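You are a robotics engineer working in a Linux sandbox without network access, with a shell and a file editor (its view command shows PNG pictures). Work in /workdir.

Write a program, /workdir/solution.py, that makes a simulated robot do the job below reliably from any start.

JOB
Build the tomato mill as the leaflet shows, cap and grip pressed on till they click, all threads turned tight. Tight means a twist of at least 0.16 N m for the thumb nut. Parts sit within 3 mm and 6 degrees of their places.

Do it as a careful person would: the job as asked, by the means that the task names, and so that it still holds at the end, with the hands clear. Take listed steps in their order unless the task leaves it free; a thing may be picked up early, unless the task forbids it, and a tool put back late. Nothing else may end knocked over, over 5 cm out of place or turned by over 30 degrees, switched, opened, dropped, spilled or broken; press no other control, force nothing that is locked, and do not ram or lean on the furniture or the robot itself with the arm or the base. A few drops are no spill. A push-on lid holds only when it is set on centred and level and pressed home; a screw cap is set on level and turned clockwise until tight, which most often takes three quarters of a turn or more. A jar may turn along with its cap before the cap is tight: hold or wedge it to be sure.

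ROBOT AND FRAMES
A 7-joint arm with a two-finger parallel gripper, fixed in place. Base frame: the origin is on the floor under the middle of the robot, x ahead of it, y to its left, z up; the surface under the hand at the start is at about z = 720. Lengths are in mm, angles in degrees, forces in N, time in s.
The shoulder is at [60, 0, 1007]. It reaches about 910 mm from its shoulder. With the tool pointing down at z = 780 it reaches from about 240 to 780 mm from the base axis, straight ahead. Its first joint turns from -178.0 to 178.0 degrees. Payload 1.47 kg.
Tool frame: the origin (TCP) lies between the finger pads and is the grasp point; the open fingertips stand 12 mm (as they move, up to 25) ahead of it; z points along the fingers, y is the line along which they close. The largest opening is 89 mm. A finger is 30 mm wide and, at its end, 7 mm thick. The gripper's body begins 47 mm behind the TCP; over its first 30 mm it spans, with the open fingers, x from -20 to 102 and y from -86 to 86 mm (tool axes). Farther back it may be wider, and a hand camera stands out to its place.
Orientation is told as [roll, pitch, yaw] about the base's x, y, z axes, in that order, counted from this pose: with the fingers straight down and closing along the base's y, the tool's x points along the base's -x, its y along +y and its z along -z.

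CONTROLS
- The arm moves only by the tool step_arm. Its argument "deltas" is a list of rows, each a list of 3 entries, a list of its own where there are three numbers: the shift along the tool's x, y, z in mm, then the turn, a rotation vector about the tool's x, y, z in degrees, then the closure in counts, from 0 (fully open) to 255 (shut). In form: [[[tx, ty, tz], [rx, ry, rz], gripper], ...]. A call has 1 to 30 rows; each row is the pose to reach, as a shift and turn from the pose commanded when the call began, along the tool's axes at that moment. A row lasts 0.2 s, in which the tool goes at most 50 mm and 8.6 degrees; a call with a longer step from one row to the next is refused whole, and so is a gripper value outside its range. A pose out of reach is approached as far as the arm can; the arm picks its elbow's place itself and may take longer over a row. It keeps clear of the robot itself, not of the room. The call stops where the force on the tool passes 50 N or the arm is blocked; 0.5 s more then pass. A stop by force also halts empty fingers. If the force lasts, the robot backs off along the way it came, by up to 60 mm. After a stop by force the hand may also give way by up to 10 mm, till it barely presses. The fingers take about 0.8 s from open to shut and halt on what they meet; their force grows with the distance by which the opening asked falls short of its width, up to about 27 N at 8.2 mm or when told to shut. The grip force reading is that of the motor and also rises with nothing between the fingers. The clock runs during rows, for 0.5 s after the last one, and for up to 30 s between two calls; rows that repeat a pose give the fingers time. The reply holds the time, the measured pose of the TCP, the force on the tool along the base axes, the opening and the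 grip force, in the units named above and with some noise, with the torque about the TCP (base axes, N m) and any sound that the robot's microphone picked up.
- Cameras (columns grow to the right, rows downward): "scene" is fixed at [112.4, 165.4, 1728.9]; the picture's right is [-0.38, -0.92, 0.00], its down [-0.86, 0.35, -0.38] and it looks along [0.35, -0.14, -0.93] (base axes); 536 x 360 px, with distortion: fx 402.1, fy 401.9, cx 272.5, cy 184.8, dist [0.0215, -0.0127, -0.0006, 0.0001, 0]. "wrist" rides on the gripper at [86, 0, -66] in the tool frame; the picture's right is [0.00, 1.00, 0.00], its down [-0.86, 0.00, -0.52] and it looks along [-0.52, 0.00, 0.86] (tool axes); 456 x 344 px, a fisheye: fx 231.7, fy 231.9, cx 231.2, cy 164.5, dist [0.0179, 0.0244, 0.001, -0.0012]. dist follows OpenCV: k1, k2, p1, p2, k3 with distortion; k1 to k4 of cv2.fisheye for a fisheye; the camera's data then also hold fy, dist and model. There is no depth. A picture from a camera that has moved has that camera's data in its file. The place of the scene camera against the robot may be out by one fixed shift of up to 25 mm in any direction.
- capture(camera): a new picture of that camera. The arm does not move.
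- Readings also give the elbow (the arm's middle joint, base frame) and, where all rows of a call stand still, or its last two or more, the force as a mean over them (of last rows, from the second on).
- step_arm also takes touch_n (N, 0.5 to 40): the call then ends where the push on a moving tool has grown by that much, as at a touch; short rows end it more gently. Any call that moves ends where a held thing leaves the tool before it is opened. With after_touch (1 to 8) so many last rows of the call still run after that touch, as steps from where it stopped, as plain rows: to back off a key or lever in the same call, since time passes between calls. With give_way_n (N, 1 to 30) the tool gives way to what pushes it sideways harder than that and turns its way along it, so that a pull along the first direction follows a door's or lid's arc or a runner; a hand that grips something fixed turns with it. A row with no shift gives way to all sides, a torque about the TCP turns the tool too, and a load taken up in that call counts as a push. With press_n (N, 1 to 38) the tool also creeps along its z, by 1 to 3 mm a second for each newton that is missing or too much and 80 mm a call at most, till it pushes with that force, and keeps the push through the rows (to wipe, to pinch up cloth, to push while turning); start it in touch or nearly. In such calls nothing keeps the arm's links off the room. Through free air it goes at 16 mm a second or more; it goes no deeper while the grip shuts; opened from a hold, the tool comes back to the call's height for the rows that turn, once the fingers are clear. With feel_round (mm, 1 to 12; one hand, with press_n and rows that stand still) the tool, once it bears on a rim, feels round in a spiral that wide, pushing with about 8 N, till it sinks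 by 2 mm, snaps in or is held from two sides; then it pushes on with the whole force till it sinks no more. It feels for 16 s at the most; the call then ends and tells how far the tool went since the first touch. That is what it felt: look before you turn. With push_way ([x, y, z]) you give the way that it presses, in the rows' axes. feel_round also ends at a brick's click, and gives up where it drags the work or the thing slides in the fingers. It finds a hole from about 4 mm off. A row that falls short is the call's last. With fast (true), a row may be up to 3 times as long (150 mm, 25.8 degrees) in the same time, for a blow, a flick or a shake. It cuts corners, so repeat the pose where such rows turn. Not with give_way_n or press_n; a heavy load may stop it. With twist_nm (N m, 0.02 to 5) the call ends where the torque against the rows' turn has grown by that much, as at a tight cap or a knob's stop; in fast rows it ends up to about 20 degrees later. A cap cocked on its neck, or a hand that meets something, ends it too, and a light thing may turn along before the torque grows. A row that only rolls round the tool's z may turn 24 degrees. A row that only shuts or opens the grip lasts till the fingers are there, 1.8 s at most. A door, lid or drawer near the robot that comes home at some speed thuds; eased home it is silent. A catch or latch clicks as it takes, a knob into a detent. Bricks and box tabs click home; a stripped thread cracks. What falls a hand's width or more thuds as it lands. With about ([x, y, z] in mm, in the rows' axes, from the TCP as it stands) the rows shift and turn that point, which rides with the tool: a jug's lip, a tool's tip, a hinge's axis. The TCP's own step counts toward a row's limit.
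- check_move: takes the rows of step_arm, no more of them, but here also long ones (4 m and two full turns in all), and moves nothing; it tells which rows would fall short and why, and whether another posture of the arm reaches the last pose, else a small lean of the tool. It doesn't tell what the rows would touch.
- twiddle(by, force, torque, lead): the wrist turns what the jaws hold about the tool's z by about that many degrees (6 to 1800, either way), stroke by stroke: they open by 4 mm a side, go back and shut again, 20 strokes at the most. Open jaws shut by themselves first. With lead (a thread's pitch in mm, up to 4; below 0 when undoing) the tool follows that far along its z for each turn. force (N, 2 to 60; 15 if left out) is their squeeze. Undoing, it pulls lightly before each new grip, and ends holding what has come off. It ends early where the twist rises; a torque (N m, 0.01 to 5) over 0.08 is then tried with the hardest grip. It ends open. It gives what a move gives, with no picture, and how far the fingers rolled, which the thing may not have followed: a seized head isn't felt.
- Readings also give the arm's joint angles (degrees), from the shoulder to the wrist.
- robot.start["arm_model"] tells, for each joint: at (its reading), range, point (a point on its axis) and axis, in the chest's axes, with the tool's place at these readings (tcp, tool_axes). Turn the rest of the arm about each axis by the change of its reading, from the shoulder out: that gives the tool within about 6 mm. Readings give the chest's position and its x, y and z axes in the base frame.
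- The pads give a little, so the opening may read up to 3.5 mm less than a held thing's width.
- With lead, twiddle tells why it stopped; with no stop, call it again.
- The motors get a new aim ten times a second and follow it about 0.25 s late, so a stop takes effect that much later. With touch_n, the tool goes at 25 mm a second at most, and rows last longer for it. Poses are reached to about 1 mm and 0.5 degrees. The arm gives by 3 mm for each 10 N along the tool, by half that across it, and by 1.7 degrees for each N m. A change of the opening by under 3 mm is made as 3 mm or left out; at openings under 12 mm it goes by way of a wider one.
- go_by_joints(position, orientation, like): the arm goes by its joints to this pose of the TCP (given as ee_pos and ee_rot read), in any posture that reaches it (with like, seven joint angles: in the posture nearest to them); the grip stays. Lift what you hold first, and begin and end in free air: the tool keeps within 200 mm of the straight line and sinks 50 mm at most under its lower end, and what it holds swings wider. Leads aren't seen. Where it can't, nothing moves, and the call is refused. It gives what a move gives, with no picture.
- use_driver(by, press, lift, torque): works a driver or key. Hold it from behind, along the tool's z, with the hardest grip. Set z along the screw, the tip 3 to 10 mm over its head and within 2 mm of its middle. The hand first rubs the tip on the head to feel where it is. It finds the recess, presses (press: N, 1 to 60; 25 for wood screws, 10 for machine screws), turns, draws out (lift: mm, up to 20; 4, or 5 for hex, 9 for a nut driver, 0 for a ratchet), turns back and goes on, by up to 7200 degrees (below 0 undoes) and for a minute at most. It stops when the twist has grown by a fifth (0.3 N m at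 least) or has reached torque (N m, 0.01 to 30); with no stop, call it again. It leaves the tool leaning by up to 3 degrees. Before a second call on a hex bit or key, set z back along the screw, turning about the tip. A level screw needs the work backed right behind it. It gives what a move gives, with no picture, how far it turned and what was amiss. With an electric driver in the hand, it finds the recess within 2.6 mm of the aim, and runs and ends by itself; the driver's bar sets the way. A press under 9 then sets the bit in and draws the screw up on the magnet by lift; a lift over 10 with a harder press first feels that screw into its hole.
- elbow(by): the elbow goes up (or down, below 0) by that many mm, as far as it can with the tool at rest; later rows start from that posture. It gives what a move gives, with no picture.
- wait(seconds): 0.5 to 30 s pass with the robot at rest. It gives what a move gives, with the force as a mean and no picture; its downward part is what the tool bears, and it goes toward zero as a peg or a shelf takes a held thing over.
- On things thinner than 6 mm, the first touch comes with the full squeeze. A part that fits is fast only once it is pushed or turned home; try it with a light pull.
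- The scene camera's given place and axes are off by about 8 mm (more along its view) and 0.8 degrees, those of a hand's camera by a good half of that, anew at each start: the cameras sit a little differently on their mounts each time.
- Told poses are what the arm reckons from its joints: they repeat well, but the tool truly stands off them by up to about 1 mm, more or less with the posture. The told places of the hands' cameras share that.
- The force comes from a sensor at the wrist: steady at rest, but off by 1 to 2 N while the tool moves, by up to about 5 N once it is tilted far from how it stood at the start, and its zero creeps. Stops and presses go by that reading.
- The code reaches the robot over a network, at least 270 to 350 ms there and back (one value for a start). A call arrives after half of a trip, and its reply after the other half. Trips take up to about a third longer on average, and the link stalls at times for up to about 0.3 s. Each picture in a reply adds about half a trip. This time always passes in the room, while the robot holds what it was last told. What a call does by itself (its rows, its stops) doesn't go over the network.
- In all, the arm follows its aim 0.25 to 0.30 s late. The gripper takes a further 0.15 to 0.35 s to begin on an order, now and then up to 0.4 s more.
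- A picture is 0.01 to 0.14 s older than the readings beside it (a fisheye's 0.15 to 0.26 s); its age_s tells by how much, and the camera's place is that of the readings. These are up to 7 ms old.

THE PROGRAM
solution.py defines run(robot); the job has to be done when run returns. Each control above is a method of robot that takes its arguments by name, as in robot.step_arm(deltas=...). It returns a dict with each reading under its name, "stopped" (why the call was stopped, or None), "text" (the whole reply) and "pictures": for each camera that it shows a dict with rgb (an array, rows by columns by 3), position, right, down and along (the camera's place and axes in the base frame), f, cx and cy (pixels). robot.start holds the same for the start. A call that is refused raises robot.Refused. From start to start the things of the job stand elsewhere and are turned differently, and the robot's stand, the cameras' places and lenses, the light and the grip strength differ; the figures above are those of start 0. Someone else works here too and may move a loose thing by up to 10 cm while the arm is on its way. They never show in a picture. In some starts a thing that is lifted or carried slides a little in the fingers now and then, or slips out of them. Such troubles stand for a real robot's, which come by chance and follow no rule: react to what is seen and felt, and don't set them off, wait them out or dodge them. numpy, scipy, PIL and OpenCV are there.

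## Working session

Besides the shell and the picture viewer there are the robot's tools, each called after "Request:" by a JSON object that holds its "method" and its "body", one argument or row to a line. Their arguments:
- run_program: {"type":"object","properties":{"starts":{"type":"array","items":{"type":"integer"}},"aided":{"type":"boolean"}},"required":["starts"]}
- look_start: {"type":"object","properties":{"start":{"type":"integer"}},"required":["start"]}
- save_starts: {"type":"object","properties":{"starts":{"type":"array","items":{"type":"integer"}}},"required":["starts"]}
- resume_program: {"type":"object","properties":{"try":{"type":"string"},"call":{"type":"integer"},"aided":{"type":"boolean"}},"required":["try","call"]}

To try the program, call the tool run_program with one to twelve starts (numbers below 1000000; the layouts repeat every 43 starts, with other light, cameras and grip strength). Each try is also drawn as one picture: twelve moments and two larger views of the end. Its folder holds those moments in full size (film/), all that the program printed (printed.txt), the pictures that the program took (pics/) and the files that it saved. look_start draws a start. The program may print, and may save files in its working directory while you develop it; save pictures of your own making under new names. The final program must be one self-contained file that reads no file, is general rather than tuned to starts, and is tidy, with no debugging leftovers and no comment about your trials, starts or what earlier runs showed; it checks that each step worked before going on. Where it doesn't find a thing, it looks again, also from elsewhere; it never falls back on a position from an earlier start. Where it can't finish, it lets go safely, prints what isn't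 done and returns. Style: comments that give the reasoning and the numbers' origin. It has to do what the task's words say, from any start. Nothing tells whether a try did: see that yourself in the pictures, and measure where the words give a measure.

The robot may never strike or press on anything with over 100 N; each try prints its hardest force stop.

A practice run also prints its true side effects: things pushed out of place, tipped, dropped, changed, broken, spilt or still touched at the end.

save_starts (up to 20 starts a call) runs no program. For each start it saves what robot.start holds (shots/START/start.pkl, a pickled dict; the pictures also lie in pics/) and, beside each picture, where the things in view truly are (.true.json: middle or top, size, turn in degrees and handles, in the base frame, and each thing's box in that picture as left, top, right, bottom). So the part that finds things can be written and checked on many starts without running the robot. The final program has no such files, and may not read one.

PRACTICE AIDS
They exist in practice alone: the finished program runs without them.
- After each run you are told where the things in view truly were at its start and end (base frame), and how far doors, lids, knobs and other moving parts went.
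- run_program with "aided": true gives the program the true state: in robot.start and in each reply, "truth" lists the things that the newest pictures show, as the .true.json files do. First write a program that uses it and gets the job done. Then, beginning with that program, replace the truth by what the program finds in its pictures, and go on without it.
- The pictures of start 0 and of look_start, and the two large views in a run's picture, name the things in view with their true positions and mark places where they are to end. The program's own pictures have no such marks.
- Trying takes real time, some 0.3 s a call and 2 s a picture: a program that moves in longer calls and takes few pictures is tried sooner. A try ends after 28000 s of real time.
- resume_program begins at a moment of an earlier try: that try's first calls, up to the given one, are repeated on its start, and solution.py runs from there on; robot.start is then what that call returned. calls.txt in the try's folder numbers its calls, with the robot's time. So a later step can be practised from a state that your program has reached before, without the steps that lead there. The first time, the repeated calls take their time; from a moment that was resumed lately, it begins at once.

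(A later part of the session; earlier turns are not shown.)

```bash
cd /workdir/dev/src; wc -l *; cat 10_geom.py 20_solids.py 30_parts.py
```

```text
  114 10_geom.py
  149 20_solids.py
   77 30_parts.py
  181 40_hand.py
  392 50_view.py
  200 60_grasp.py
  249 70_work.py
  146 75_hands.py
  384 80_build.py
 1892 total
import contextlib
import functools
import itertools
from typing import NamedTuple

import cv2
import numpy as np
from scipy.spatial import KDTree
from scipy.spatial.transform import Rotation

X, Y, Z = np.eye(3)
DOWN = np.diag([-1.0, 1.0, -1.0])   # the tool's axes at roll = pitch = yaw = 0


class Trouble(Exception):
    """A step did not work out; the caller may try it again."""


class Impasse(Trouble):
    """Every way has been tried; that is worth one more round at most."""


# ---------------------------------------------------------------- geometry

def norm(v):
    return np.linalg.norm(v, axis=-1)


def unit(v):
    v = np.asarray(v, float)
    return v / np.maximum(norm(v), 1e-12)[..., None]


def turn(vector):
    """Rotation matrix of a rotation vector in degrees."""
    return cv2.Rodrigues(np.radians(np.asarray(vector, float)))[0]


def turn_of(matrix):
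    return Rotation.from_matrix(matrix).as_rotvec(degrees=True)


def angle_between(a, b):
    return np.degrees(np.arctan2(norm(np.cross(a, b)), np.dot(a, b)))


def swing(a, b):
    """The smallest rotation that takes direction a to direction b."""
    axis = np.cross(a, b)
    if norm(axis) < 1e-9:
        axis = np.cross(a, X if abs(a[0]) < 0.9 else Y)
    return turn(unit(axis) * angle_between(a, b))


def heading(v):
    return np.degrees(np.arctan2(v[1], v[0]))


def wrap(angle, period=360.0):
    return (angle + period / 2) % period - period / 2


class Pose:
    """A rigid placement; a @ b chains two, a(points) places points."""

    def __init__(self, p=(0, 0, 0), R=None):
        self.p = np.array(p, float)
        self.R = np.eye(3) if R is None else np.array(R, float)

    def __matmul__(self, other):
        return Pose(self(other.p), self.R @ other.R)

    def __call__(self, points):
        return np.asarray(points, float) @ self.R.T + self.p

    def local(self, points):
        return (np.asarray(points, float) - self.p) @ self.R

    def inverse(self):
        return Pose(-self.p @ self.R, self.R.T)

    def shifted(self, shift):
        return Pose(self.p + shift, self.R)

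    def turned(self, R, about=None):
        about = self.p if about is None else about
        return Pose(about + R @ (self.p - about), R @ self.R)

    @property
    def axis(self):
        return self.R[:, 2]

    @property
    def tilt(self):
        return angle_between(self.axis, Z)

    @property
    def yaw(self):
        return heading((swing(self.axis, Z) @ self.R)[:, 0])


def upright(p, yaw=0.0):
    return Pose(p, turn(Z * yaw))


def twist(a, b):
    """The angle by which two poses are turned against each other."""
    return norm(turn_of(a.R.T @ b.R))


def between(a, b, share):
    return Pose(a.p + (b.p - a.p) * share, a.R @ turn(turn_of(a.R.T @ b.R) * share))


# ---------------------------------------------------------------- solids
# Each solid tells the signed distance of points from it, and its edges as seen
# from an eye: curves, each as (points, tangents), sampled about `step` mm apart.

def line(a, b, step):
    a, b = np.asarray(a, float), np.asarray(b, float)
    n = max(1, round(norm(b - a) / step))
    return a + np.outer((np.arange(n) + 0.5) / n, b - a), np.tile(unit(b - a), (n, 1))


class Box:
    def __init__(self, x, y, z):
        low, high = np.array([x, y, z], float).T
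        self.middle, self.half = (low + high) / 2, np.abs(high - low) / 2

    def distance(self, points):
        q = np.abs(points - self.middle) - self.half
        return norm(np.maximum(q, 0)) + np.minimum(q.max(-1), 0)

    def edges(self, eye, step):
        for k, signs in itertools.product(range(3), itertools.product((-1, 1), repeat=2)):
            ends = [self.middle + self.half * np.insert(signs, k, s) for s in (-1, 1)]
            yield line(*ends, step)


class Lathe:
    """The outline [(radius, z), ...], a closed polygon, spun round a line along z."""

    def __init__(self, outline, x=0.0):
        self.outline = np.array(outline, float)
        self.origin = X * x
        self.middle = self.origin + Z * (self.outline[:, 1].min() + self.outline[:, 1].max()) / 2
        self.half = np.array([self.outline[:, 0].max()] * 2 + [np.ptp(self.outline[:, 1]) / 2])
        self.sides = [(a, b) for a, b in zip(self.outline, np.roll(self.outline, -1, 0)) if a[0] or b[0]]

    def distance(self, points):
        r, z = np.hypot(points[..., 0] - self.origin[0], points[..., 1]), points[..., 2]
        square, inside = np.full(r.shape, np.inf), np.zeros(r.shape, bool)
        for (r0, z0), (r1, z1) in self.sides:
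            dr, dz, u, v = r1 - r0, z1 - z0, r - r0, z - z0
            t = np.clip((u * dr + v * dz) / (dr * dr + dz * dz), 0, 1)
            square = np.minimum(square, (u - t * dr) ** 2 + (v - t * dz) ** 2)
            if dz:
                inside ^= ((z0 > z) != (z1 > z)) & (u < v * dr / dz)
        return np.where(inside, -1, 1) * np.sqrt(square)

    def edges(self, eye, step):
        eye = eye - self.origin
        for r, z in self.outline[self.outline[:, 0] > 0]:
            a = np.linspace(0, 2 * np.pi, max(12, 4 * round(1.6 * r / step)), endpoint=False)
            yield (self.origin + np.c_[r * np.cos(a), r * np.sin(a), z + 0 * a],
                   np.c_[-np.sin(a), np.cos(a), 0 * a])
        for (r0, z0), (r1, z1) in self.sides:
            # A cone's outline lies where its surface is tangent to the line of sight.
            if abs(z1 - z0) > 2.5:
                cosine = (r0 + (r1 - r0) * (eye[2] - z0) / (z1 - z0)) / max(norm(eye[:2]), 1e-6)
                for side in (-1, 1) if abs(cosine) < 1 else ():
                    a = np.arctan2(eye[1], eye[0]) + side * np.arccos(cosine)
                    out = np.array([np.cos(a), np.sin(a), 0])
                    yield line(self.origin + out * r0 + Z * z0, self.origin + out * r1 + Z * z1, step)


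def rod(radius, bottom, top, x=0.0):
    return Lathe([(0, bottom), (radius, bottom), (radius, top), (0, top)], x)


class Blade:
    """The paddle's blade: a 2 mm sheet that winds from one azimuth and height to another."""

    def __init__(self, radius, start, end, low, high):
        self.radius, self.start, self.span = radius, np.radians(start), np.radians(end - start)
        self.low, self.rise = low, high - low
        self.middle, self.half = Z * (low + high) / 2, np.array([radius, radius, abs(self.rise) / 2 + 2])

    def at(self, share, r):
        a = self.start + share * self.span
        return np.stack([r * np.cos(a), r * np.sin(a), self.low + share * self.rise], -1)

    def distance(self, points):
        r = np.hypot(points[..., 0], points[..., 1])
        a = np.arctan2(points[..., 1], points[..., 0])
        share = np.clip(0.5 + wrap(a - self.start - self.span / 2, 2 * np.pi) / self.span, 0, 1)
        return norm(points + Z - self.at(share, np.minimum(r, self.radius))) - 1

    def edges(self, eye, step):
        share = np.linspace(0, 1, round(abs(self.span) * self.radius / step))
        rim = self.at(share, self.radius)
        yield rim, unit(np.gradient(rim, axis=0))
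        for end in np.array([0.0, 1.0]):
            yield line(self.at(end, 12), self.at(end, self.radius), step)


class Shape:
    """The union of some solids, less some holes."""

    def __init__(self, solids, holes=()):
        self.solids, self.holes = list(solids), list(holes)
        low = np.min([s.middle - s.half for s in solids], axis=0)
        high = np.max([s.middle + s.half for s in solids], axis=0)
        self.box = Box(*zip(low, high))
        self.middle, self.radius = self.box.middle, norm(self.box.half)

    def distance(self, points):
        d = np.min([s.distance(points) for s in self.solids], axis=0)
        for hole in self.holes:
            d = np.maximum(d, -hole.distance(points))
        return d

    def edges(self, eye, step):
        curves = [c for s in self.solids + self.holes for c in s.edges(eye, step)]
        points, tangents = (np.vstack(c) for c in zip(*curves))
        on_surface = np.abs(self.distance(points)) < 0.45
        return points[on_surface], tangents[on_surface]

    @functools.cache
    def skin(self, step):
        """Points spread over the surface, about `step` mm apart."""
        axes = [np.arange(m - h - step / 2, m + h + step, step) for m, h in zip(self.middle, self.box.half)]
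        grid = np.stack(np.meshgrid(*axes), -1).reshape(-1, 3)
        grid = grid[np.abs(self.distance(grid)) < 0.6 * step]
        slope = np.stack([self.distance(grid + e) - self.distance(grid - e) for e in 0.1 * np.eye(3)], -1)
        grid -= unit(slope) * self.distance(grid)[:, None]
        return np.vstack([grid, self.edges(self.middle, step)[0]])

    def coat(self):
        """Surface points well away from the edges, where a picture shows the thing's own colour."""
        step = max(2.0, self.radius / 12)
        points = self.skin(step)
        away = KDTree(self.edges(self.middle, step / 2)[0]).query(points)[0]
        return points[away > min(step, np.percentile(away, 75))]

    def blocks(self, starts, ends, margin=0.0):
        """Which of these straight lines pass through the shape (grown by margin)?"""
        starts, ends = np.broadcast_arrays(starts, ends)
        length, way = norm(ends - starts), unit(ends - starts)
        with np.errstate(divide='ignore', invalid='ignore'):
            cuts = [(self.middle + s * (self.box.half + max(margin, 0) + 0.5) - starts) / way for s in (-1, 1)]
        t = np.maximum(np.nanmax(np.minimum(*cuts), axis=1), 0)
        last = np.minimum(np.nanmin(np.maximum(*cuts), axis=1), length)
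        hit, live = np.zeros(len(t), bool), np.flatnonzero(t < last)
        while len(live):
            d = self.distance(starts[live] + way[live] * t[live, None]) - margin
            hit[live] = d < 0
            t[live] += np.maximum(d, 0.8)
            live = live[(d >= 0) & (t[live] < last[live])]
        return hit


# ---------------------------------------------------------------- the kit
# Sizes (mm) are those of the parts, measured in close pictures. Each part's
# origin is under its middle as it stands in the mill, z up.

TABLE = 720.0     # the surface under the hand
BOARD = 730.0     # the top of the two boards on which the parts are laid out
POST = 92.0       # the posts stand this far to either side of the mill's axis


def post(x):
    return Lathe([(0, 10), (9, 10), (9, 117), (4, 117), (4, 174.5), (3, 176.5), (0, 176.5)], x)


def tube(bore, radius, height):
    return Shape([Lathe([(bore, 0), (radius, 0), (radius, height), (bore, height)])])


SHAPES = {
    'stand': Shape([Box((-110, 110), (-70, 70), (0, 10)), post(-POST), post(POST),
                    Lathe([(42.5, 10), (46.5, 10), (46.5, 14.5), (42.5, 14.5)])]),
    'bowl': Shape([Lathe([(0, 0), (39, 0), (52, 25), (57, 50.5), (54, 50.5), (35.5, 4), (0, 4)])]),
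    'hopper': Shape([Lathe([(43, 0), (53, 0), (53, 3), (69.7, 55.5), (66, 55.5), (49.5, 3), (43, 3)]),
                     Box((68, 106), (-13, 13), (50, 65.6)), Box((-106, -68), (-13, 13), (50, 65.6))],
                    [rod(4.6, 49.8, 65.8, x) for x in (-POST, POST)]),
    'sieve': Shape([Lathe([(0, 0), (48.5, 0), (48.5, 3), (6, 3), (6, 22.5), (0, 22.5)])]),
    'paddle': Shape([Lathe([(6.5, 0), (11, 0), (11, 34), (5, 34), (5, 101), (0, 101), (0, 21), (6.5, 21)]),
                     Box((-3.2, 3.2), (-3.2, 3.2), (101, 115)), rod(2.6, 115, 124.6), Blade(44, 0, 330, 30.5, 3.5)]),
    'weight': tube(5.4, 20, 16),
    'sleeve': tube(4.5, 10, 20),
    'bar': Shape([Box((-106, 106), (-15, 15), (0, 10))],
                 [rod(4.6, -0.2, 10.2, -POST), rod(4.6, -0.2, 10.2, POST), rod(8.5, -0.2, 10.2)]),
    'bush': Shape([Lathe([(5.3, 0), (8, 0), (8, 10), (13, 10), (13, 20), (5.3, 20)])]),
    'nut': Shape([Lathe([(4.2, 0), (8.3, 0), (8.3, 4), (14, 4), (14, 15), (4.2, 15)])]),
    'crank': Shape([Box((-10, 10), (-10, 10), (0, 12.4)), Box((10, 68), (-7.8, 7.8), (0.3, 8.2)), rod(4, 8.2, 33.4, 60)],
                   [Box((-3.55, 3.55), (-3.55, 3.55), (-0.2, 12.6))]),
    'cap': Shape([Lathe([(3, 0), (9.4, 0), (9.4, 12.8), (6.5, 16), (0, 16), (0, 10), (3, 10)])]),
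    'grip': Shape([Lathe([(4.1, 0), (11, 0), (11, 35), (8, 38), (0, 38), (0, 27), (4.1, 27)])]),
    'peg': Shape([rod(6, 0, 17)]),
    'board': Shape([Box((-135, 135), (-160, 160), (0, 10))]),
    'leaflet': Shape([Box((-210, 210), (0, 297), (-3, 0))]),
}

# How many there are of each part; in this order they are looked for, the easiest first.
COUNT = {'hopper': 1, 'bowl': 1, 'paddle': 1, 'sieve': 1, 'bar': 1, 'weight': 1,
         'sleeve': 2, 'nut': 2, 'cap': 1, 'bush': 1, 'crank': 1, 'grip': 1}
SMALL = ('weight', 'sleeve', 'bush', 'nut', 'cap', 'grip')    # round, and can lie any way up
REVERSIBLE = ('weight', 'sleeve', 'bar')                      # the same either way up
# After this turn about the vertical a thing at rest looks the same again; the others are round.
PERIOD = {'stand': 180, 'hopper': 180, 'bar': 180, 'board': 180, 'grip': 180, 'paddle': 360, 'crank': 360}
# How things are laid out, as rotation vectors, where they are not just upright; the leaflet leans at 63 degrees.
RESTS = {'grip': [Y * 90, Y * 0], 'crank': [X * 0, X * 90], 'leaflet': [X * 63]}
# How a large part may lie once it has fallen; the angles follow from its outline.
# Bowl and sieve tend to right themselves.
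TUMBLED = {'hopper': [X * 180, X * 72], 'paddle': [(-28, 23, 0), (77, 77, 0)], 'bar': [X * 90]}
# Height over the table of what shows of a thing from above; 20 for the small parts.
SEEN_AT = {'stand': 10, 'board': 10, 'sieve': 12, 'hopper': 50, 'bowl': 50, 'paddle': 28}


class Thing:
    def __init__(self, kind, pose):
        self.kind, self.shape, self.pose = kind, SHAPES[kind], pose
        self.misses = 0     # how often the hand came for it and found nothing

    @property
    def middle(self):
        return self.pose(self.shape.middle)

    def turn_over(self):
        self.pose = self.pose @ Pose().turned(turn(X * 180), self.shape.middle)

    def distance(self, points, within=60.0):
        """Least distance of these points from the thing, or `within` if that is less."""
        local = self.pose.local(points)
        local = local[(np.abs(local - self.shape.middle) < self.shape.box.half + within).all(1)]
        return self.shape.distance(local).min(initial=within)
```

```bash
cd /workdir/dev/src; cat 40_hand.py; 
```

```text
# ---------------------------------------------------------------- hand and arm

WIDEST = 88.8   # opening at 0 counts; it falls about evenly to nothing at 255
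WRIST = 247.0   # the wrist lies this far behind the TCP


def tip_reach(width):
    """How far the fingertips stand ahead of the TCP: they swing on links of 55 mm."""
    return np.sqrt(55.0 ** 2 - (width / 2 - 8.9) ** 2) - 30.3


def pads(width):
    tip = tip_reach(width)
    return [Box((-15, 15), (s * width / 2, s * (width / 2 + 7)), (tip - 38, tip)) for s in (-1, 1)]


@functools.cache
def hand_shape(width):
    """Pads, fingers, knuckles, outer links and housing, in the tool frame."""
    tip, half, boxes = tip_reach(width), width / 2, pads(width)
    link = tip - 62 - 0.22 * width
    for s in (-1, 1):
        boxes += [Box((-9, 9), (s * (half + 7), s * (half + 13)), (tip - 45, tip - 10)),
                  Box((-16, 16), (s * (half + 2), s * (half + 22)), (tip - 58, tip - 39)),
                  Box((-16, 16), (s * min(half + 2, 18), s * (half + 22)), (-50, min(tip - 52, -46))),
                  Box((-8, 8), (s * (half + 20), s * (half + 34)), (link - 15, (tip - 48 + link) / 2)),
                  Box((-8, 8), (s * (half + 30), s * (54 + 0.4 * width)), (link - 22, link + 3))]
    return Shape(boxes + [Box((-23, 36), (-54, 54), (-75, -47)), Box((-30, 40), (-54, 54), (-115, -75)),
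                          Box((-40, 40), (-54, 54), (-290, -115))])


@functools.cache
def hand_points(width):
    """Points over the hand and its camera, dense enough that an 8 mm rod cannot hide between them."""
    camera = [Box((70, 110), (-13, 13), (-98, -60)), Box((30, 80), (-6, 6), (-130, -90))]
    points = []
    for box in hand_shape(width).solids + camera:
        step = 5.0 if box.half.max() < 25 else 7.5 if box.half.max() < 60 else 12.0
        grid = np.stack(np.meshgrid(*[np.linspace(-1, 1, int(np.ceil(2 * h / step)) + 1) for h in box.half]), -1)
        grid = grid.reshape(-1, 3)
        points.append(box.middle + box.half * grid[np.abs(grid).max(1) > 0.999])
    return np.vstack(points)


class Kinematics:
    """Forward and inverse kinematics from the arm model that the robot gives."""

    def __init__(self, start):
        model = start['arm_model']
        chest = Pose(start['chest position'], np.array(start['chest axes']).T)
        self.at, self.range = np.array(model['at']), np.array(model['range'])
        self.points, self.axes = chest(model['point']), unit(np.array(model['axis']) @ chest.R.T)
        self.tool = chest @ Pose(model['tcp'], Rotation.from_matrix(np.array(model['tool_axes']).T).as_matrix())
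        self.shoulder = self.points[1]

    def forward(self, q):
        """The tool's pose, and a point on each joint's axis with that axis."""
        R, p, points, axes = np.eye(3), np.zeros(3), [], []
        for point, axis, angle in zip(self.points, self.axes, q - self.at):
            points.append(R @ point + p)
            axes.append(R @ axis)
            R = R @ turn(axis * angle)
            p = points[-1] - R @ point
        return Pose(p, R) @ self.tool, np.array(points), np.array(axes)

    def solve(self, pose, seed):
        """Joint angles near the seed that put the tool at this pose; or None."""
        if norm(pose(-WRIST * Z) - self.shoulder) > 725:    # 649 + 76 mm of arm
            return None
        q = np.array(seed, float)
        ease = np.array([1, 1, 0.3, 1, 0.7, 1, 1])      # the third joint is to move least
        for _ in range(40):
            tool, points, axes = self.forward(q)
            error = np.r_[pose.p - tool.p, 200 * cv2.Rodrigues(pose.R @ tool.R.T)[0].ravel()]
            if norm(error) < 0.1:
                return q
            J = np.hstack([np.cross(axes, tool.p - points), 200 * axes]).T * ease
            move = np.degrees(ease * (J.T @ np.linalg.solve(J @ J.T + 25 * np.eye(6), error)))
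            q += move * min(1, 25 / np.abs(move).max())
        return None

    def follow(self, pose, seed):
        """The same, if rows get there too: no joint is to come near its stop, nor the elbow near straight or shut."""
        low, high = self.range.T + [[5, 5, 5, 25, 5, 5, 5], [-5, -5, -5, -10, -5, -5, -5]]
        q = self.solve(pose, seed)
        return q if q is not None and (q > np.minimum(low, seed - 1)).all() and (q < np.maximum(high, seed + 1)).all() else None

    def inverse(self, pose, seed=None):
        """Joint angles of the usual posture: elbow up and in the arm's plane, well inside the limits; or None."""
        if seed is None:
            azimuth = heading(pose(-200 * Z) - self.shoulder)
            out = np.degrees(np.arctan2(pose.axis @ turn(Z * azimuth)[:, 0], -pose.axis[2]))
            seed = [azimuth, 15, 0, 110, 0, 55 - out, 180 - (Pose(R=pose.R @ DOWN).yaw - azimuth) % 360]
        if (q := self.solve(pose, seed)) is None:
            return None
        q[6] = wrap(q[6])
        inside = (q > self.range[:, 0] + 8).all() and (q < self.range[:, 1] - 8).all()
        return q if inside and 22 < q[3] < 166 and abs(q[2]) < 45 and abs(q[4]) < 115 else None

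    def way(self, first, last):
        """Even steps of the joints, each of which moves the tool by some 30 mm or 8 degrees at most."""
        return np.linspace(first, last, int(np.abs(last - first) @ [1, 1, 1, 1, 0.5, 0.5, 0.25] / 2) + 2)[1:]

    def clear(self, q, things, gap=70.0):
        """Are forearm and wrist clear of everything? They are up to 60 mm thick round these points; the forearm bows aside."""
        _, points, axes = self.forward(q)
        forearm = points[4] - np.outer(np.arange(0, 301, 50), axes[4])
        points = np.vstack([forearm, forearm[:5] + 50 * axes[5], points[6:]])
        return points[:, 2].min() - TABLE >= gap and all(t.distance(points, gap) >= gap for t in things)


class Arm:
    """The robot's controls in base-frame poses, with its latest readings."""

    def __init__(self, robot):
        self.robot, self.counts = robot, 0
        self.sounds = ''    # what has been heard since this was last emptied
        self.kinematics = Kinematics(robot.start)
        self.read(robot.start)

    def read(self, reply, aim=None):
        """Take in a reply; True unless the call was stopped."""
        self.stopped = reply.get('stopped')
        self.sounds += ' '.join(line for line in reply['text'].splitlines() if line.startswith('heard'))
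        self.pose = Pose(reply['ee_pos'], Rotation.from_euler('xyz', reply['ee_rot'], degrees=True).as_matrix() @ DOWN)
        self.q, self.width = np.array(reply['joint angles']), reply['grip_width']
        # Rows count from the pose last commanded, about which the tool scatters by up to 1 mm.
        # Where that pose is not known, as after a stop, the measured one stands in for it.
        known = aim and not self.stopped and norm(aim.p - self.pose.p) < 1.8 and twist(aim, self.pose) < 1
        self.aim = aim if known else self.pose
        return not self.stopped

    def hears(self, *sounds):
        """Has one of these been heard? It counts only once."""
        heard = any(sound in self.sounds for sound in sounds)
        for sound in sounds:
            self.sounds = self.sounds.replace(sound, '')
        return heard

    def step(self, poses, **options):
        """Through these poses, one to a row; True unless it was stopped."""
        for call in (poses[k:k + 30] for k in range(0, len(poses), 30)):
            steps = [self.aim.inverse() @ pose for pose in call]
            rows = [[step.p.tolist(), turn_of(step.R).tolist(), self.counts] for step in steps]
            yields = 'give_way_n' in options or 'press_n' in options
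            if not self.read(self.robot.step_arm(deltas=rows, **options), None if yields else call[-1]):
                return False
        return True

    def line(self, goal, stride=40.0, **options):
        """Straight to the goal, at most `stride` mm a row."""
        rows = int(max(norm(goal.p - self.aim.p) / stride, twist(self.aim, goal) / 7.5)) + 1
        return self.step([between(self.aim, goal, share) for share in np.linspace(0, 1, rows + 1)[1:]], **options)

    def sink(self, seat, up):
        """Slowly down along this line to 3 mm past the seat, giving way sideways, till something pushes back with 6 N."""
        while (left := (self.aim.p - seat.p) @ up + 3) > 1.5:
            if not self.line(self.aim.shifted(-up * min(left, 47)), 1.6, touch_n=6, give_way_n=1.5) or left < 47:
                break

    def press(self, force, rows, up, **options):
        """Push down along this line with this force."""
        return self.step([self.aim] * rows, press_n=force, push_way=(-up @ self.aim.R).tolist(), **options)

    def by_joints(self, pose, q):
        """To this pose in this posture. Some ways, as through a straight wrist, are refused: rows can follow those."""
        angles = Rotation.from_matrix(pose.R @ DOWN).as_euler('xyz', degrees=True).tolist()
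        try:
            return self.read(self.robot.go_by_joints(position=pose.p.tolist(), orientation=angles, like=q.tolist()), pose)
        except self.robot.Refused:
            way = [self.kinematics.forward(q)[0] for q in self.kinematics.way(self.q, q)]
            return self.line(way[0]) and self.step(way[1:-1]) and self.line(pose)

    def jaws(self, width):
        self.counts = int(round(255 * np.clip(1 - width / WIDEST, 0, 1)))
        self.step([self.aim])

    def wait(self, seconds):
        self.read(self.robot.wait(seconds=seconds), self.aim)
```

```bash
cd /workdir/dev/src; cat 50_view.py; 
```

```text
# ---------------------------------------------------------------- pictures

def tint(rgb):
    """log(red/green), log(blue/green) and log brightness: shade moves only the last."""
    r, g, b = np.moveaxis(np.log(rgb.astype(np.float32) + 4), -1, 0)
    return np.stack([r - g, b - g, (r + g + b) / 3], -1)


# Tints against white, as measured on the parts: the palest and the deepest hue,
# the scatter about the line between them, and the least and greatest brightness.
GREEN = (-0.28, -0.09), (-0.60, -0.17), 0.06, -1.8, 0.1
RED = (0.70, 0.05), (1.90, 0.00), 0.16, -2.2, 0.2
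STEEL = (-0.03, 0.05), (-0.09, 0.10), 0.04, -0.6, 0.7
COLOURS = {
    'stand': GREEN, 'bar': GREEN, 'hopper': RED, 'cap': RED, 'sieve': STEEL, 'paddle': STEEL, 'crank': STEEL,
    'bowl': ((0.00, -0.03), (0.03, -0.08), 0.03, -0.7, 0.5),
    'bush': ((0.00, 0.00), (0.02, -0.03), 0.04, -0.55, 0.7),
    'weight': ((-0.27, 0.32), (-0.95, 0.70), 0.09, -1.8, 0.3),
    'sleeve': ((0.44, -0.52), (0.85, -1.35), 0.11, -1.9, 0.3),
    'nut': ((0.08, -0.50), (0.26, -1.45), 0.10, -2.1, 0.5),
    'grip': ((0.19, -0.25), (0.26, -0.35), 0.05, -0.62, 0.3),
    'board': ((-0.08, 0.11), (-0.14, 0.18), 0.04, -1.3, -0.6),
    'leaflet': ((0.00, 0.00), (-0.01, 0.01), 0.08, -0.9, 0.2),
}


def sample(image, uv, how=cv2.INTER_LINEAR):
    grid = np.float32(uv).reshape(len(uv), -1, 2)
    return cv2.remap(image, grid, None, how).reshape(uv.shape[:-1] + image.shape[2:])


class Camera:
    """The wrist camera: its fisheye lens, its place on the hand, and what white looks like to it."""

    def __init__(self, picture, tool):
        self.focal, self.centre = np.array([picture['f'], picture['fy']]), np.array([picture['cx'], picture['cy']])
        self.dist, self.size = np.array(picture['dist'], float), np.array(picture['rgb'].shape[1::-1])
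        axes = Rotation.from_matrix(np.array([picture[k] for k in ('right', 'down', 'along')]).T).as_matrix()
        self.mount = tool.inverse() @ Pose(picture['position'], axes)
        self.white = np.zeros(3, np.float32)

    def project(self, local):
        off = np.maximum(np.hypot(local[..., 0], local[..., 1]), 1e-9)
        angle = np.arctan2(off, local[..., 2])
        scale = angle * np.polyval(np.r_[self.dist[::-1], 1], angle ** 2) / off
        return local[..., :2] * scale[..., None] * self.focal + self.centre

    def frames(self, uv, border=5):
        """Inside the picture? Its corners, beyond 1.1 radians from the middle, are black."""
        return (np.abs(uv - self.size / 2) < self.size / 2 - border).all(-1) & (norm((uv - self.centre) / self.focal) < 1.1)

    def balance(self, views):
        """White is the paper under the work: the brightest pixels, but for those that may be overexposed."""
        tints = np.vstack([view.tint[:200:3, ::3].reshape(-1, 3) for view in views])
        pale = tints[:, 2] - np.abs(tints[:, :2]).max(1)
        low, high = np.percentile(pale, (94, 97))
        self.white = np.median(tints[(pale >= low) & (pale <= high)], axis=0)


class View:
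    """A picture, with where the hand was and how far it was open."""

    def __init__(self, camera, rgb, tool, width):
        self.camera, self.tool, self.width = camera, tool, width
        self.load = []      # what the hand held then, once that is known
        self.lab = cv2.cvtColor(np.float32(rgb) / 255, cv2.COLOR_RGB2Lab) * np.float32([2.55, 1.5, 1.5])
        self.tint = tint(cv2.GaussianBlur(np.float32(rgb), (0, 0), 0.7))
        self.likenesses = {}

    @property
    def pose(self):
        return self.tool @ self.camera.mount

    def project(self, points):
        return self.camera.project(self.pose.local(points))

    def likeness(self, colour, shade=0.0):
        """For each pixel, 0 to 1: how well it matches the colour, which may be darker by `shade`."""
        if (colour, shade) not in self.likenesses:
            pale, deep, scatter, darkest, brightest = (np.float32(c) for c in colour)
            t = self.tint - self.camera.white
            hue, span = t[..., :2] - pale, deep - pale
            off = norm(hue - np.clip(hue @ span / (span @ span), 0, 1)[..., None] * span)
            lit = np.minimum(t[..., 2] - darkest + shade, brightest - t[..., 2])
            self.likenesses[colour, shade] = np.exp(-0.5 * (off / scatter) ** 2) * np.clip(0.5 + lit / 0.3, 0, 1)
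        return self.likenesses[colour, shade]

    def blank(self, mask, solids, pose):
        """Set the mask to 0 where these solids are in the picture."""
        eye = pose.local(self.pose.p)
        for solid in solids:
            points = self.pose.local(pose(np.vstack([points for points, _ in solid.edges(eye, 8)])))
            if (ahead := points[:, 2] > 0).any():
                cv2.fillConvexPoly(mask, cv2.convexHull(np.int32(self.camera.project(points[ahead]))), 0)
        return mask

    def free(self):
        """1 where the hand is not in the picture."""
        mask = self.blank(np.ones(self.lab.shape[:2], np.float32), hand_shape(round(self.width)).solids[:-2], self.tool)
        return cv2.erode(mask, np.ones((9, 9)))

    def unexplained(self, things, colour):
        """1 where the picture shows neither the hand, a part that is known already, nor a known thing of this colour."""
        mask = self.free.copy()
        for thing in things + self.load:
            if thing.kind in COUNT or thing.kind == 'stand' and colour is GREEN:
                self.blank(mask, thing.shape.solids, thing.pose)
        return mask

    def sees(self, thing, local, others):
        """Which of these points of the thing are hidden neither by itself, the hand nor other things?"""
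        points, eye = thing.pose(local), self.pose.p
        seen = self.camera.frames(self.project(points))
        starts = points + unit(eye - points)
        screens = [(thing.shape, thing.pose, -0.15), (hand_shape(round(self.width)), self.tool, 0.6)]
        screens += [(t.shape, t.pose, 0.3) for t in others + self.load if t is not thing]
        for shape, pose, margin in screens:
            if seen.any():
                seen[seen] = ~shape.blocks(pose.local(starts[seen]), pose.local(eye), margin)
        return seen

    def outline(self, thing, others):
        """The visible edges of the thing, in its own frame: points some 4 pixels apart, and tangents."""
        step = max(norm(thing.middle - self.pose.p) / 60, thing.shape.radius / 30)
        points, tangents = thing.shape.edges(thing.pose.local(self.pose.p), step)
        seen = self.sees(thing, points, others)
        points, tangents = points[seen], tangents[seen]
        apart = np.unique(np.round(self.project(thing.pose(points)) / 2.5), axis=0, return_index=True)[1]
        return points[apart], tangents[apart]

    def match(self, thing, outline, reach):
        """Look across each edge point for the picture's edge, up to `reach` pixels off.

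        Gives the points, how many pixels each edge lies off, how clear it is (0 to 1),
        and how many pixels a point would go that way per mm of shift.
        """
        points = thing.pose(outline[0])
        uv = self.project(points)
        slopes = np.stack([self.project(points + 0.1 * e) - uv for e in np.eye(3)], -1) / 0.1
        along = unit(np.einsum('nij,nj->ni', slopes, outline[1] @ thing.pose.R.T))
        across = along[:, ::-1] * [1, -1]
        offsets = np.arange(-reach - 2, reach + 2.1, 0.5)
        comb = uv[:, None] + across[:, None] * offsets[:, None]
        profile = sum(sample(self.lab, comb + k * along[:, None], cv2.INTER_CUBIC) for k in (-1, 0, 1)) / 3
        contrast = norm(profile[:, 2:] - profile[:, :-2])
        before, here, after = contrast[:, 2:-4], contrast[:, 3:-3], contrast[:, 4:-2]
        merit = (here >= before) * (here > after) * np.sqrt(here) * np.exp(-(offsets[4:-4] / reach) ** 2)
        like = sample(self.likeness(COLOURS[thing.kind]), comb)
        merit *= 0.35 + np.maximum(like[:, :-8], like[:, 8:])     # the thing's own edge has its colour beside it
        best = np.arange(len(uv)), merit.argmax(1)
        a, b, c = before[best], here[best], after[best]
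        off = offsets[4:-4][best[1]] + np.clip(0.25 * (a - c) / np.minimum(a - 2 * b + c, -1e-6), -0.5, 0.5)
        clear = np.clip((b - 3) / 10, 0, 1) * (merit[best] > 0)
        return points, off, clear, np.einsum('ni,nij->nj', across, slopes)


# How far a thing may be from where it is thought: mm along x, y, z and degrees about them.
LEVEL = (20, 20, 0.01, 0.01, 0.01, 20)
FLAT = (20, 20, 0.3, 0.2, 0.2, 20)
FREE = (20, 20, 20, 30, 30, 30)


def fit(groups, views, others, spread=FREE, reaches=(8, 5, 3, 2, 1.5), axes=None, about=None, calibrate=False):
    """Move each group of things, as one body, till its edges lie on those in the pictures.

    Robust Gauss-Newton, with a search that narrows from round to round. `spread` counts along
    `axes` and about the point `about`. With `calibrate` the camera's mount is found too.
    """
    axes = np.eye(3) if axes is None else axes
    camera, count = views[0].camera, len(groups)
    stiffness = np.r_[np.tile(1 / np.square(spread), count), np.full(6, 0.01 if calibrate else 1e12)]
    gone, pivots = np.zeros(6 * count + 6), [(g[0].middle if about is None else about).copy() for g in groups]
    members = [(k, thing, view) for k, group in enumerate(groups) for thing in group for view in views]
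    for n, reach in enumerate(reaches):
        if n % 2 == 0:
            outlines = [view.outline(thing, others) for _, thing, view in members]
        found = []
        for (k, thing, view), outline in zip(members, outlines):
            if len(outline[0]):
                points, off, clear, slope = view.match(thing, outline, reach)
                J, eye = np.zeros((len(off), len(gone))), view.pose
                J[:, -6:] = -np.c_[slope @ eye.R, np.radians(np.cross(points - eye.p, slope)) @ eye.R]
                J[:, 6 * k:6 * k + 6] = np.c_[slope @ axes, np.radians(np.cross(points - pivots[k], slope)) @ axes]
                found.append((J, off, clear))
        if not found:
            return
        J, off, clear = (np.concatenate(f) for f in zip(*found))
        move = np.zeros(len(gone))
        for scale in np.geomspace(2 * reach, max(0.8, reach / 2), 6):
            weight = clear / (1 + ((off - J @ move) / scale) ** 2) ** 2
            move = np.linalg.solve((J.T * weight) @ J + np.diag(stiffness), (J.T * weight) @ off - stiffness * gone)
        gone += move
        camera.mount = camera.mount @ Pose(move[-6:-3], turn(move[-3:]))
        for group, pivot, (shift, spin) in zip(groups, pivots, move.reshape(-1, 2, 3) @ axes.T):
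            for thing in group:
                thing.pose = thing.pose.turned(turn(spin), pivot).shifted(shift)
            pivot += shift


SURE = 0.3      # from close by a real part agrees by 0.4 to 0.85, something like it by 0.25 at most


def edge_agreement(thing, views, others):
    """0 to 1: how well the pictures bear out the thing's edges."""
    marks = [np.zeros(5)]
    for view in views:
        outline = view.outline(thing, others)
        if len(outline[0]):
            _, off, clear, slope = view.match(thing, outline, 3)
            marks.append(clear * np.exp(-0.5 * (off / (0.8 + 0.3 * norm(slope))) ** 2))
    return np.concatenate(marks).mean()


def agreement(thing, views, others):
    """0 to 1: how well the pictures bear out the thing's edges and its colour."""
    colours = [np.zeros(1)]
    for view in views:
        skin = thing.shape.coat[view.sees(thing, thing.shape.coat, others)]
        if len(skin):
            shade = 0.4 if norm(view.pose.p - thing.middle) < 280 else 0.0     # from close by, the hand takes the light
            colours.append(sample(view.likeness(COLOURS[thing.kind], shade), view.project(thing.pose(skin))))
    return edge_agreement(thing, views, others) * np.sqrt(np.concatenate(colours).mean())


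def wrong_end(thing, views):
    """Is the dark mouth of a cap or grip at the end that was taken for the closed one?"""
    ring, doubt = [turn(Z * a)[:, 0] * 6.5 for a in range(0, 360, 30)], 0.0
    for view, (z, side) in itertools.product(views, ((0, -1), (2 * thing.shape.middle[2], 1))):
        facing = side * unit(view.pose.p - thing.pose(Z * z)) @ thing.pose.axis
        if facing > 0.15:
            light = sample(view.tint, view.project(thing.pose(np.vstack([0 * X, ring]) + Z * z)))[:, 2]
            # A mouth is a good 0.4 darker in log brightness than the face round it, a closed end not at all.
            doubt += side * facing * (min(np.median(light[1:]) - light[0], 0.6) - 0.2)
    return doubt > 0


def footprint(thing, cell):
    """A filter for the thing's shape from above: it gives 1 where the colour fills it and no more."""
    skin = thing.pose(thing.shape.skin(cell)) - thing.middle
    band, size = round((5 + thing.shape.radius / 10) / cell), round(thing.shape.radius / cell)
    inside = np.zeros((2 * (size + band) + 3,) * 2, np.float32)
    if thing.kind == 'leaflet':     # it leans: only its foot is near the table
        skin = skin[skin[:, 2] < skin[:, 2].min() + 50]
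    inside[tuple((np.round(skin[:, :2] / cell).astype(int) + len(inside) // 2).T)] = 1
    inside = cv2.morphologyEx(inside, cv2.MORPH_CLOSE, np.ones((3, 3)))
    around = cv2.dilate(inside, cv2.getStructuringElement(cv2.MORPH_ELLIPSE, (2 * band + 1,) * 2)) - inside
    if thing.kind == 'leaflet':
        around[:, round(skin[:, 1].max() / cell) + len(inside) // 2:] = 0
    return inside / inside.sum() - around / around.sum()


def yaws_for(kind, rest, step):
    """The turns about the vertical at which a thing that lies so looks different."""
    return range(0, PERIOD.get(kind, 1) if norm(rest) % 180 == 0 or kind == 'grip' else 360, step)


def sightings(kind, rests, views, others, centre, radius, yaws):
    """The likeliest places for a thing: its colour is mapped onto the table and searched for its footprint."""
    shape = SHAPES[kind]
    cell = np.clip(shape.radius / 22, 2, 6)
    side = np.arange(-radius - shape.radius, radius + shape.radius, cell)
    grid = np.stack(np.meshgrid(centre[0] + side, centre[1] + side, [TABLE + SEEN_AT.get(kind, 20)], indexing='ij'), -1)
    grid = grid[:, :, 0]
    total, weights = np.zeros(grid.shape[:2], np.float32), np.full(grid.shape[:2], 1e-6, np.float32)
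    for view in views:
        uv = view.project(grid)
        weight = view.camera.frames(uv) * sample(view.unexplained(others, COLOURS[kind]), uv) * (400 / norm(grid - view.pose.p)) ** 8
        total += weight * sample(view.likeness(COLOURS[kind]), uv)
        weights += weight
    colour, poses = total / weights, []
    answer, which = np.full(colour.shape, -1, np.float32), np.zeros(colour.shape, int)
    if kind == 'leaflet':       # unlike the plain paper on the table, it is a patchwork of white and print
        share = cv2.GaussianBlur(colour, (0, 0), 1.2)
        colour = 4 * share * (1 - share)
    for rest in rests:
        mask = footprint(Thing(kind, Pose(R=turn(rest))), cell)
        for yaw in yaws or yaws_for(kind, rest, 6 if shape.radius > 100 else 20):
            spin = cv2.getRotationMatrix2D((len(mask) // 2,) * 2, yaw, 1)
            one = cv2.filter2D(colour, -1, cv2.warpAffine(mask, spin, mask.shape))
            which[one > answer], answer = len(poses), np.maximum(one, answer)
            poses.append(turn(Z * yaw) @ turn(rest))
    # Within 240 mm of the base there is only the robot's own stand. Parts are likeliest on and near the boards.
    answer *= (norm(grid[..., :2] - centre[:2]) < radius) * (norm(grid[..., :2]) > 240)
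    if kind in COUNT and (plates := [t.shape.box.distance(t.pose.local(grid)) for t in others if t.kind in ('stand', 'board')]):
        answer /= 1 + (np.maximum(np.min(plates, axis=0), 0) / 250) ** 2
    for other in others:
        if other.kind not in ('stand', 'board') or other.kind == kind:
            answer[other.shape.box.distance(other.pose.local(grid)) < (15 if other.kind == 'leaflet' else 1)] = 0
    for _ in range(6 if kind == 'grip' else 4):     # much is the colour of wood
        at = np.unravel_index(answer.argmax(), answer.shape)
        if answer[at] < 0.12:
            return
        yield rested(kind, poses[which[at]], grid[at], TABLE if kind in ('stand', 'board', 'leaflet') else BOARD), answer[at]
        answer[norm(grid - grid[at]) < 0.9 * shape.radius] = 0


def rested(kind, R, place, floor):
    """A thing turned by R, with its middle over `place` and its lowest point at `floor`."""
    shape = SHAPES[kind]
    return Thing(kind, Pose([*(place - R @ shape.middle)[:2], floor - (shape.skin(4) @ R[2]).min()], R))


def nearest(views, thing, count):
    """The views that show the thing from closest by."""
    shown = [v for v in views if v.camera.frames(uv := v.project(thing.middle[None]), 12)[0] and sample(v.free, uv)[0]]
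    return sorted(shown or views, key=lambda v: norm(v.pose.p - thing.middle))[:count]


def postures(thing):
    """Ways in which the thing might be turned where it is."""
    R = thing.pose.R
    yaw = turn(Z * heading(R[:, 2 if thing.kind in SMALL else 0]))
    if thing.kind == 'paddle':
        return [R @ turn(Z * a) for a in range(0, 360, 40)]
    if thing.kind == 'crank':
        return [R] + [yaw @ turn(Z * a) @ turn(X * b) for a in (0, 180) for b in (0, 90, -90)]
    if thing.kind in SMALL:
        leans = [(0, 0), (0, 180)] + [(a, 90) for a in range(0, 360, 45)] + [(a, 40) for a in range(0, 360, 60)]
        return [R, R @ turn(Y * 180)] + [yaw @ turn(Z * a) @ turn(Y * b) for a, b in leans]
    if thing.kind in ('sieve', 'bowl'):     # over a board's edge they lean by some 10 degrees
        return [R, yaw] + [turn(Z * a) @ turn(Y * 10) for a in range(0, 360, 60)]
    return [R]


def float_height(thing, others):
    """How far the thing is above the table, the boards or the stand's plate."""
    points = thing.pose(thing.shape.skin(4))
    floor = np.full(len(points), TABLE)
    for other in others:
        if other.kind in ('board', 'stand') and thing.kind not in ('board', 'stand', 'leaflet'):
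            floor[(np.abs(other.pose.local(points)[:, :2]) < other.shape.box.half[:2] - 2).all(1)] = BOARD
    return (points[:, 2] - floor).min()


def unsupported(thing, others):
    """How far the thing is from resting on the floor under it or on another part."""
    afloat = float_height(thing, others)
    if afloat < 3:
        return abs(afloat)
    under = thing.pose(thing.shape.skin(4))
    under = under[under[:, 2] < thing.middle[2]]
    return min([afloat] + [abs(t.distance(under, afloat)) for t in others if t.kind in COUNT or t.kind == 'stand'])


def settle(thing, views, others, rounds, spread=FREE, turns=postures):
    """The pose near the thing's that the pictures bear out best, and its agreement with them.

    A fit only finds the nearest match, so it starts from every posture, and in later
    rounds again from the best place so far and from small jolts of the best poses.
    While the agreement is poor, a large part is tried as it lies after a fall too.
    """
    def guess(parent, R, shift=0):
        return Thing(thing.kind, Pose(parent.pose(heart) + shift - R @ heart, R))

    random, ranked, others = np.random.default_rng(0), [], [t for t in others if t is not thing]
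    heart, jolt = thing.shape.coat.mean(0), np.minimum(np.array(spread) / 3, [3] * 3 + [200 / thing.shape.radius] * 3)
    for n in range(rounds):
        best, score = ranked[0] if ranked else (thing, 0)
        rotations = turns(best)
        if n and score < 2 * SURE and thing.kind in TUMBLED:
            rotations += [turn(Z * (heading(best.pose.R[:, 0]) + yaw)) @ turn(rest)
                          for rest in [0 * X] + TUMBLED[thing.kind] for yaw in yaws_for(thing.kind, rest, 36)]
        guesses = [guess(best, R) for R in rotations]
        for (parent, _), _ in itertools.product(ranked[:2], range(3)):
            shift, spin = random.normal(0, jolt).reshape(2, 3)
            guesses.append(guess(parent, turn(spin) @ parent.pose.R, shift))
        for one in guesses:
            fit([[one]], views, others, spread, (9, 6, 4, 3, 2))
            ranked.append((one, agreement(one, views, others) / (1 + max(unsupported(one, others) - 3, 0) / 12)))
        ranked.sort(key=lambda pair: -pair[1])
        if ranked[0][1] < score + 0.02 and (score > 2 * SURE or n > 2):     # nothing more is to be gained
            break
    return ranked[0]


def identify(kind, views, others, centre, radius, yaws=None):
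    """Things of this kind that the pictures may show round `centre`, each with its agreement, the likeliest first."""
    spread = FLAT if kind in ('stand', 'board', 'leaflet') else (20, 20, 10, 10, 10, 30)
    turns = postures if kind in ('paddle', 'crank', 'grip') else lambda thing: [thing.pose.R]
    found = []
    for rests in [RESTS.get(kind, [0 * X])] + [[rest] for rest in TUMBLED.get(kind, [])]:
        seen = list(sightings(kind, rests, views, others, centre, radius, yaws))
        for thing, answer in [pair for pair in seen if pair[1] >= 0.6 * seen[0][1]]:
            thing, score = settle(thing, nearest(views, thing, 3), others, 2, spread, turns)
            if not any(t.kind == kind and norm(t.middle - thing.middle) < thing.shape.radius / 2 for t in others):
                found.append((thing, score, answer))
        if any(score > 1.5 * SURE for _, score, _ in found):
            break
    return [entry[:2] for entry in sorted(found, key=lambda entry: -entry[1] * np.sqrt(entry[2]))]
```

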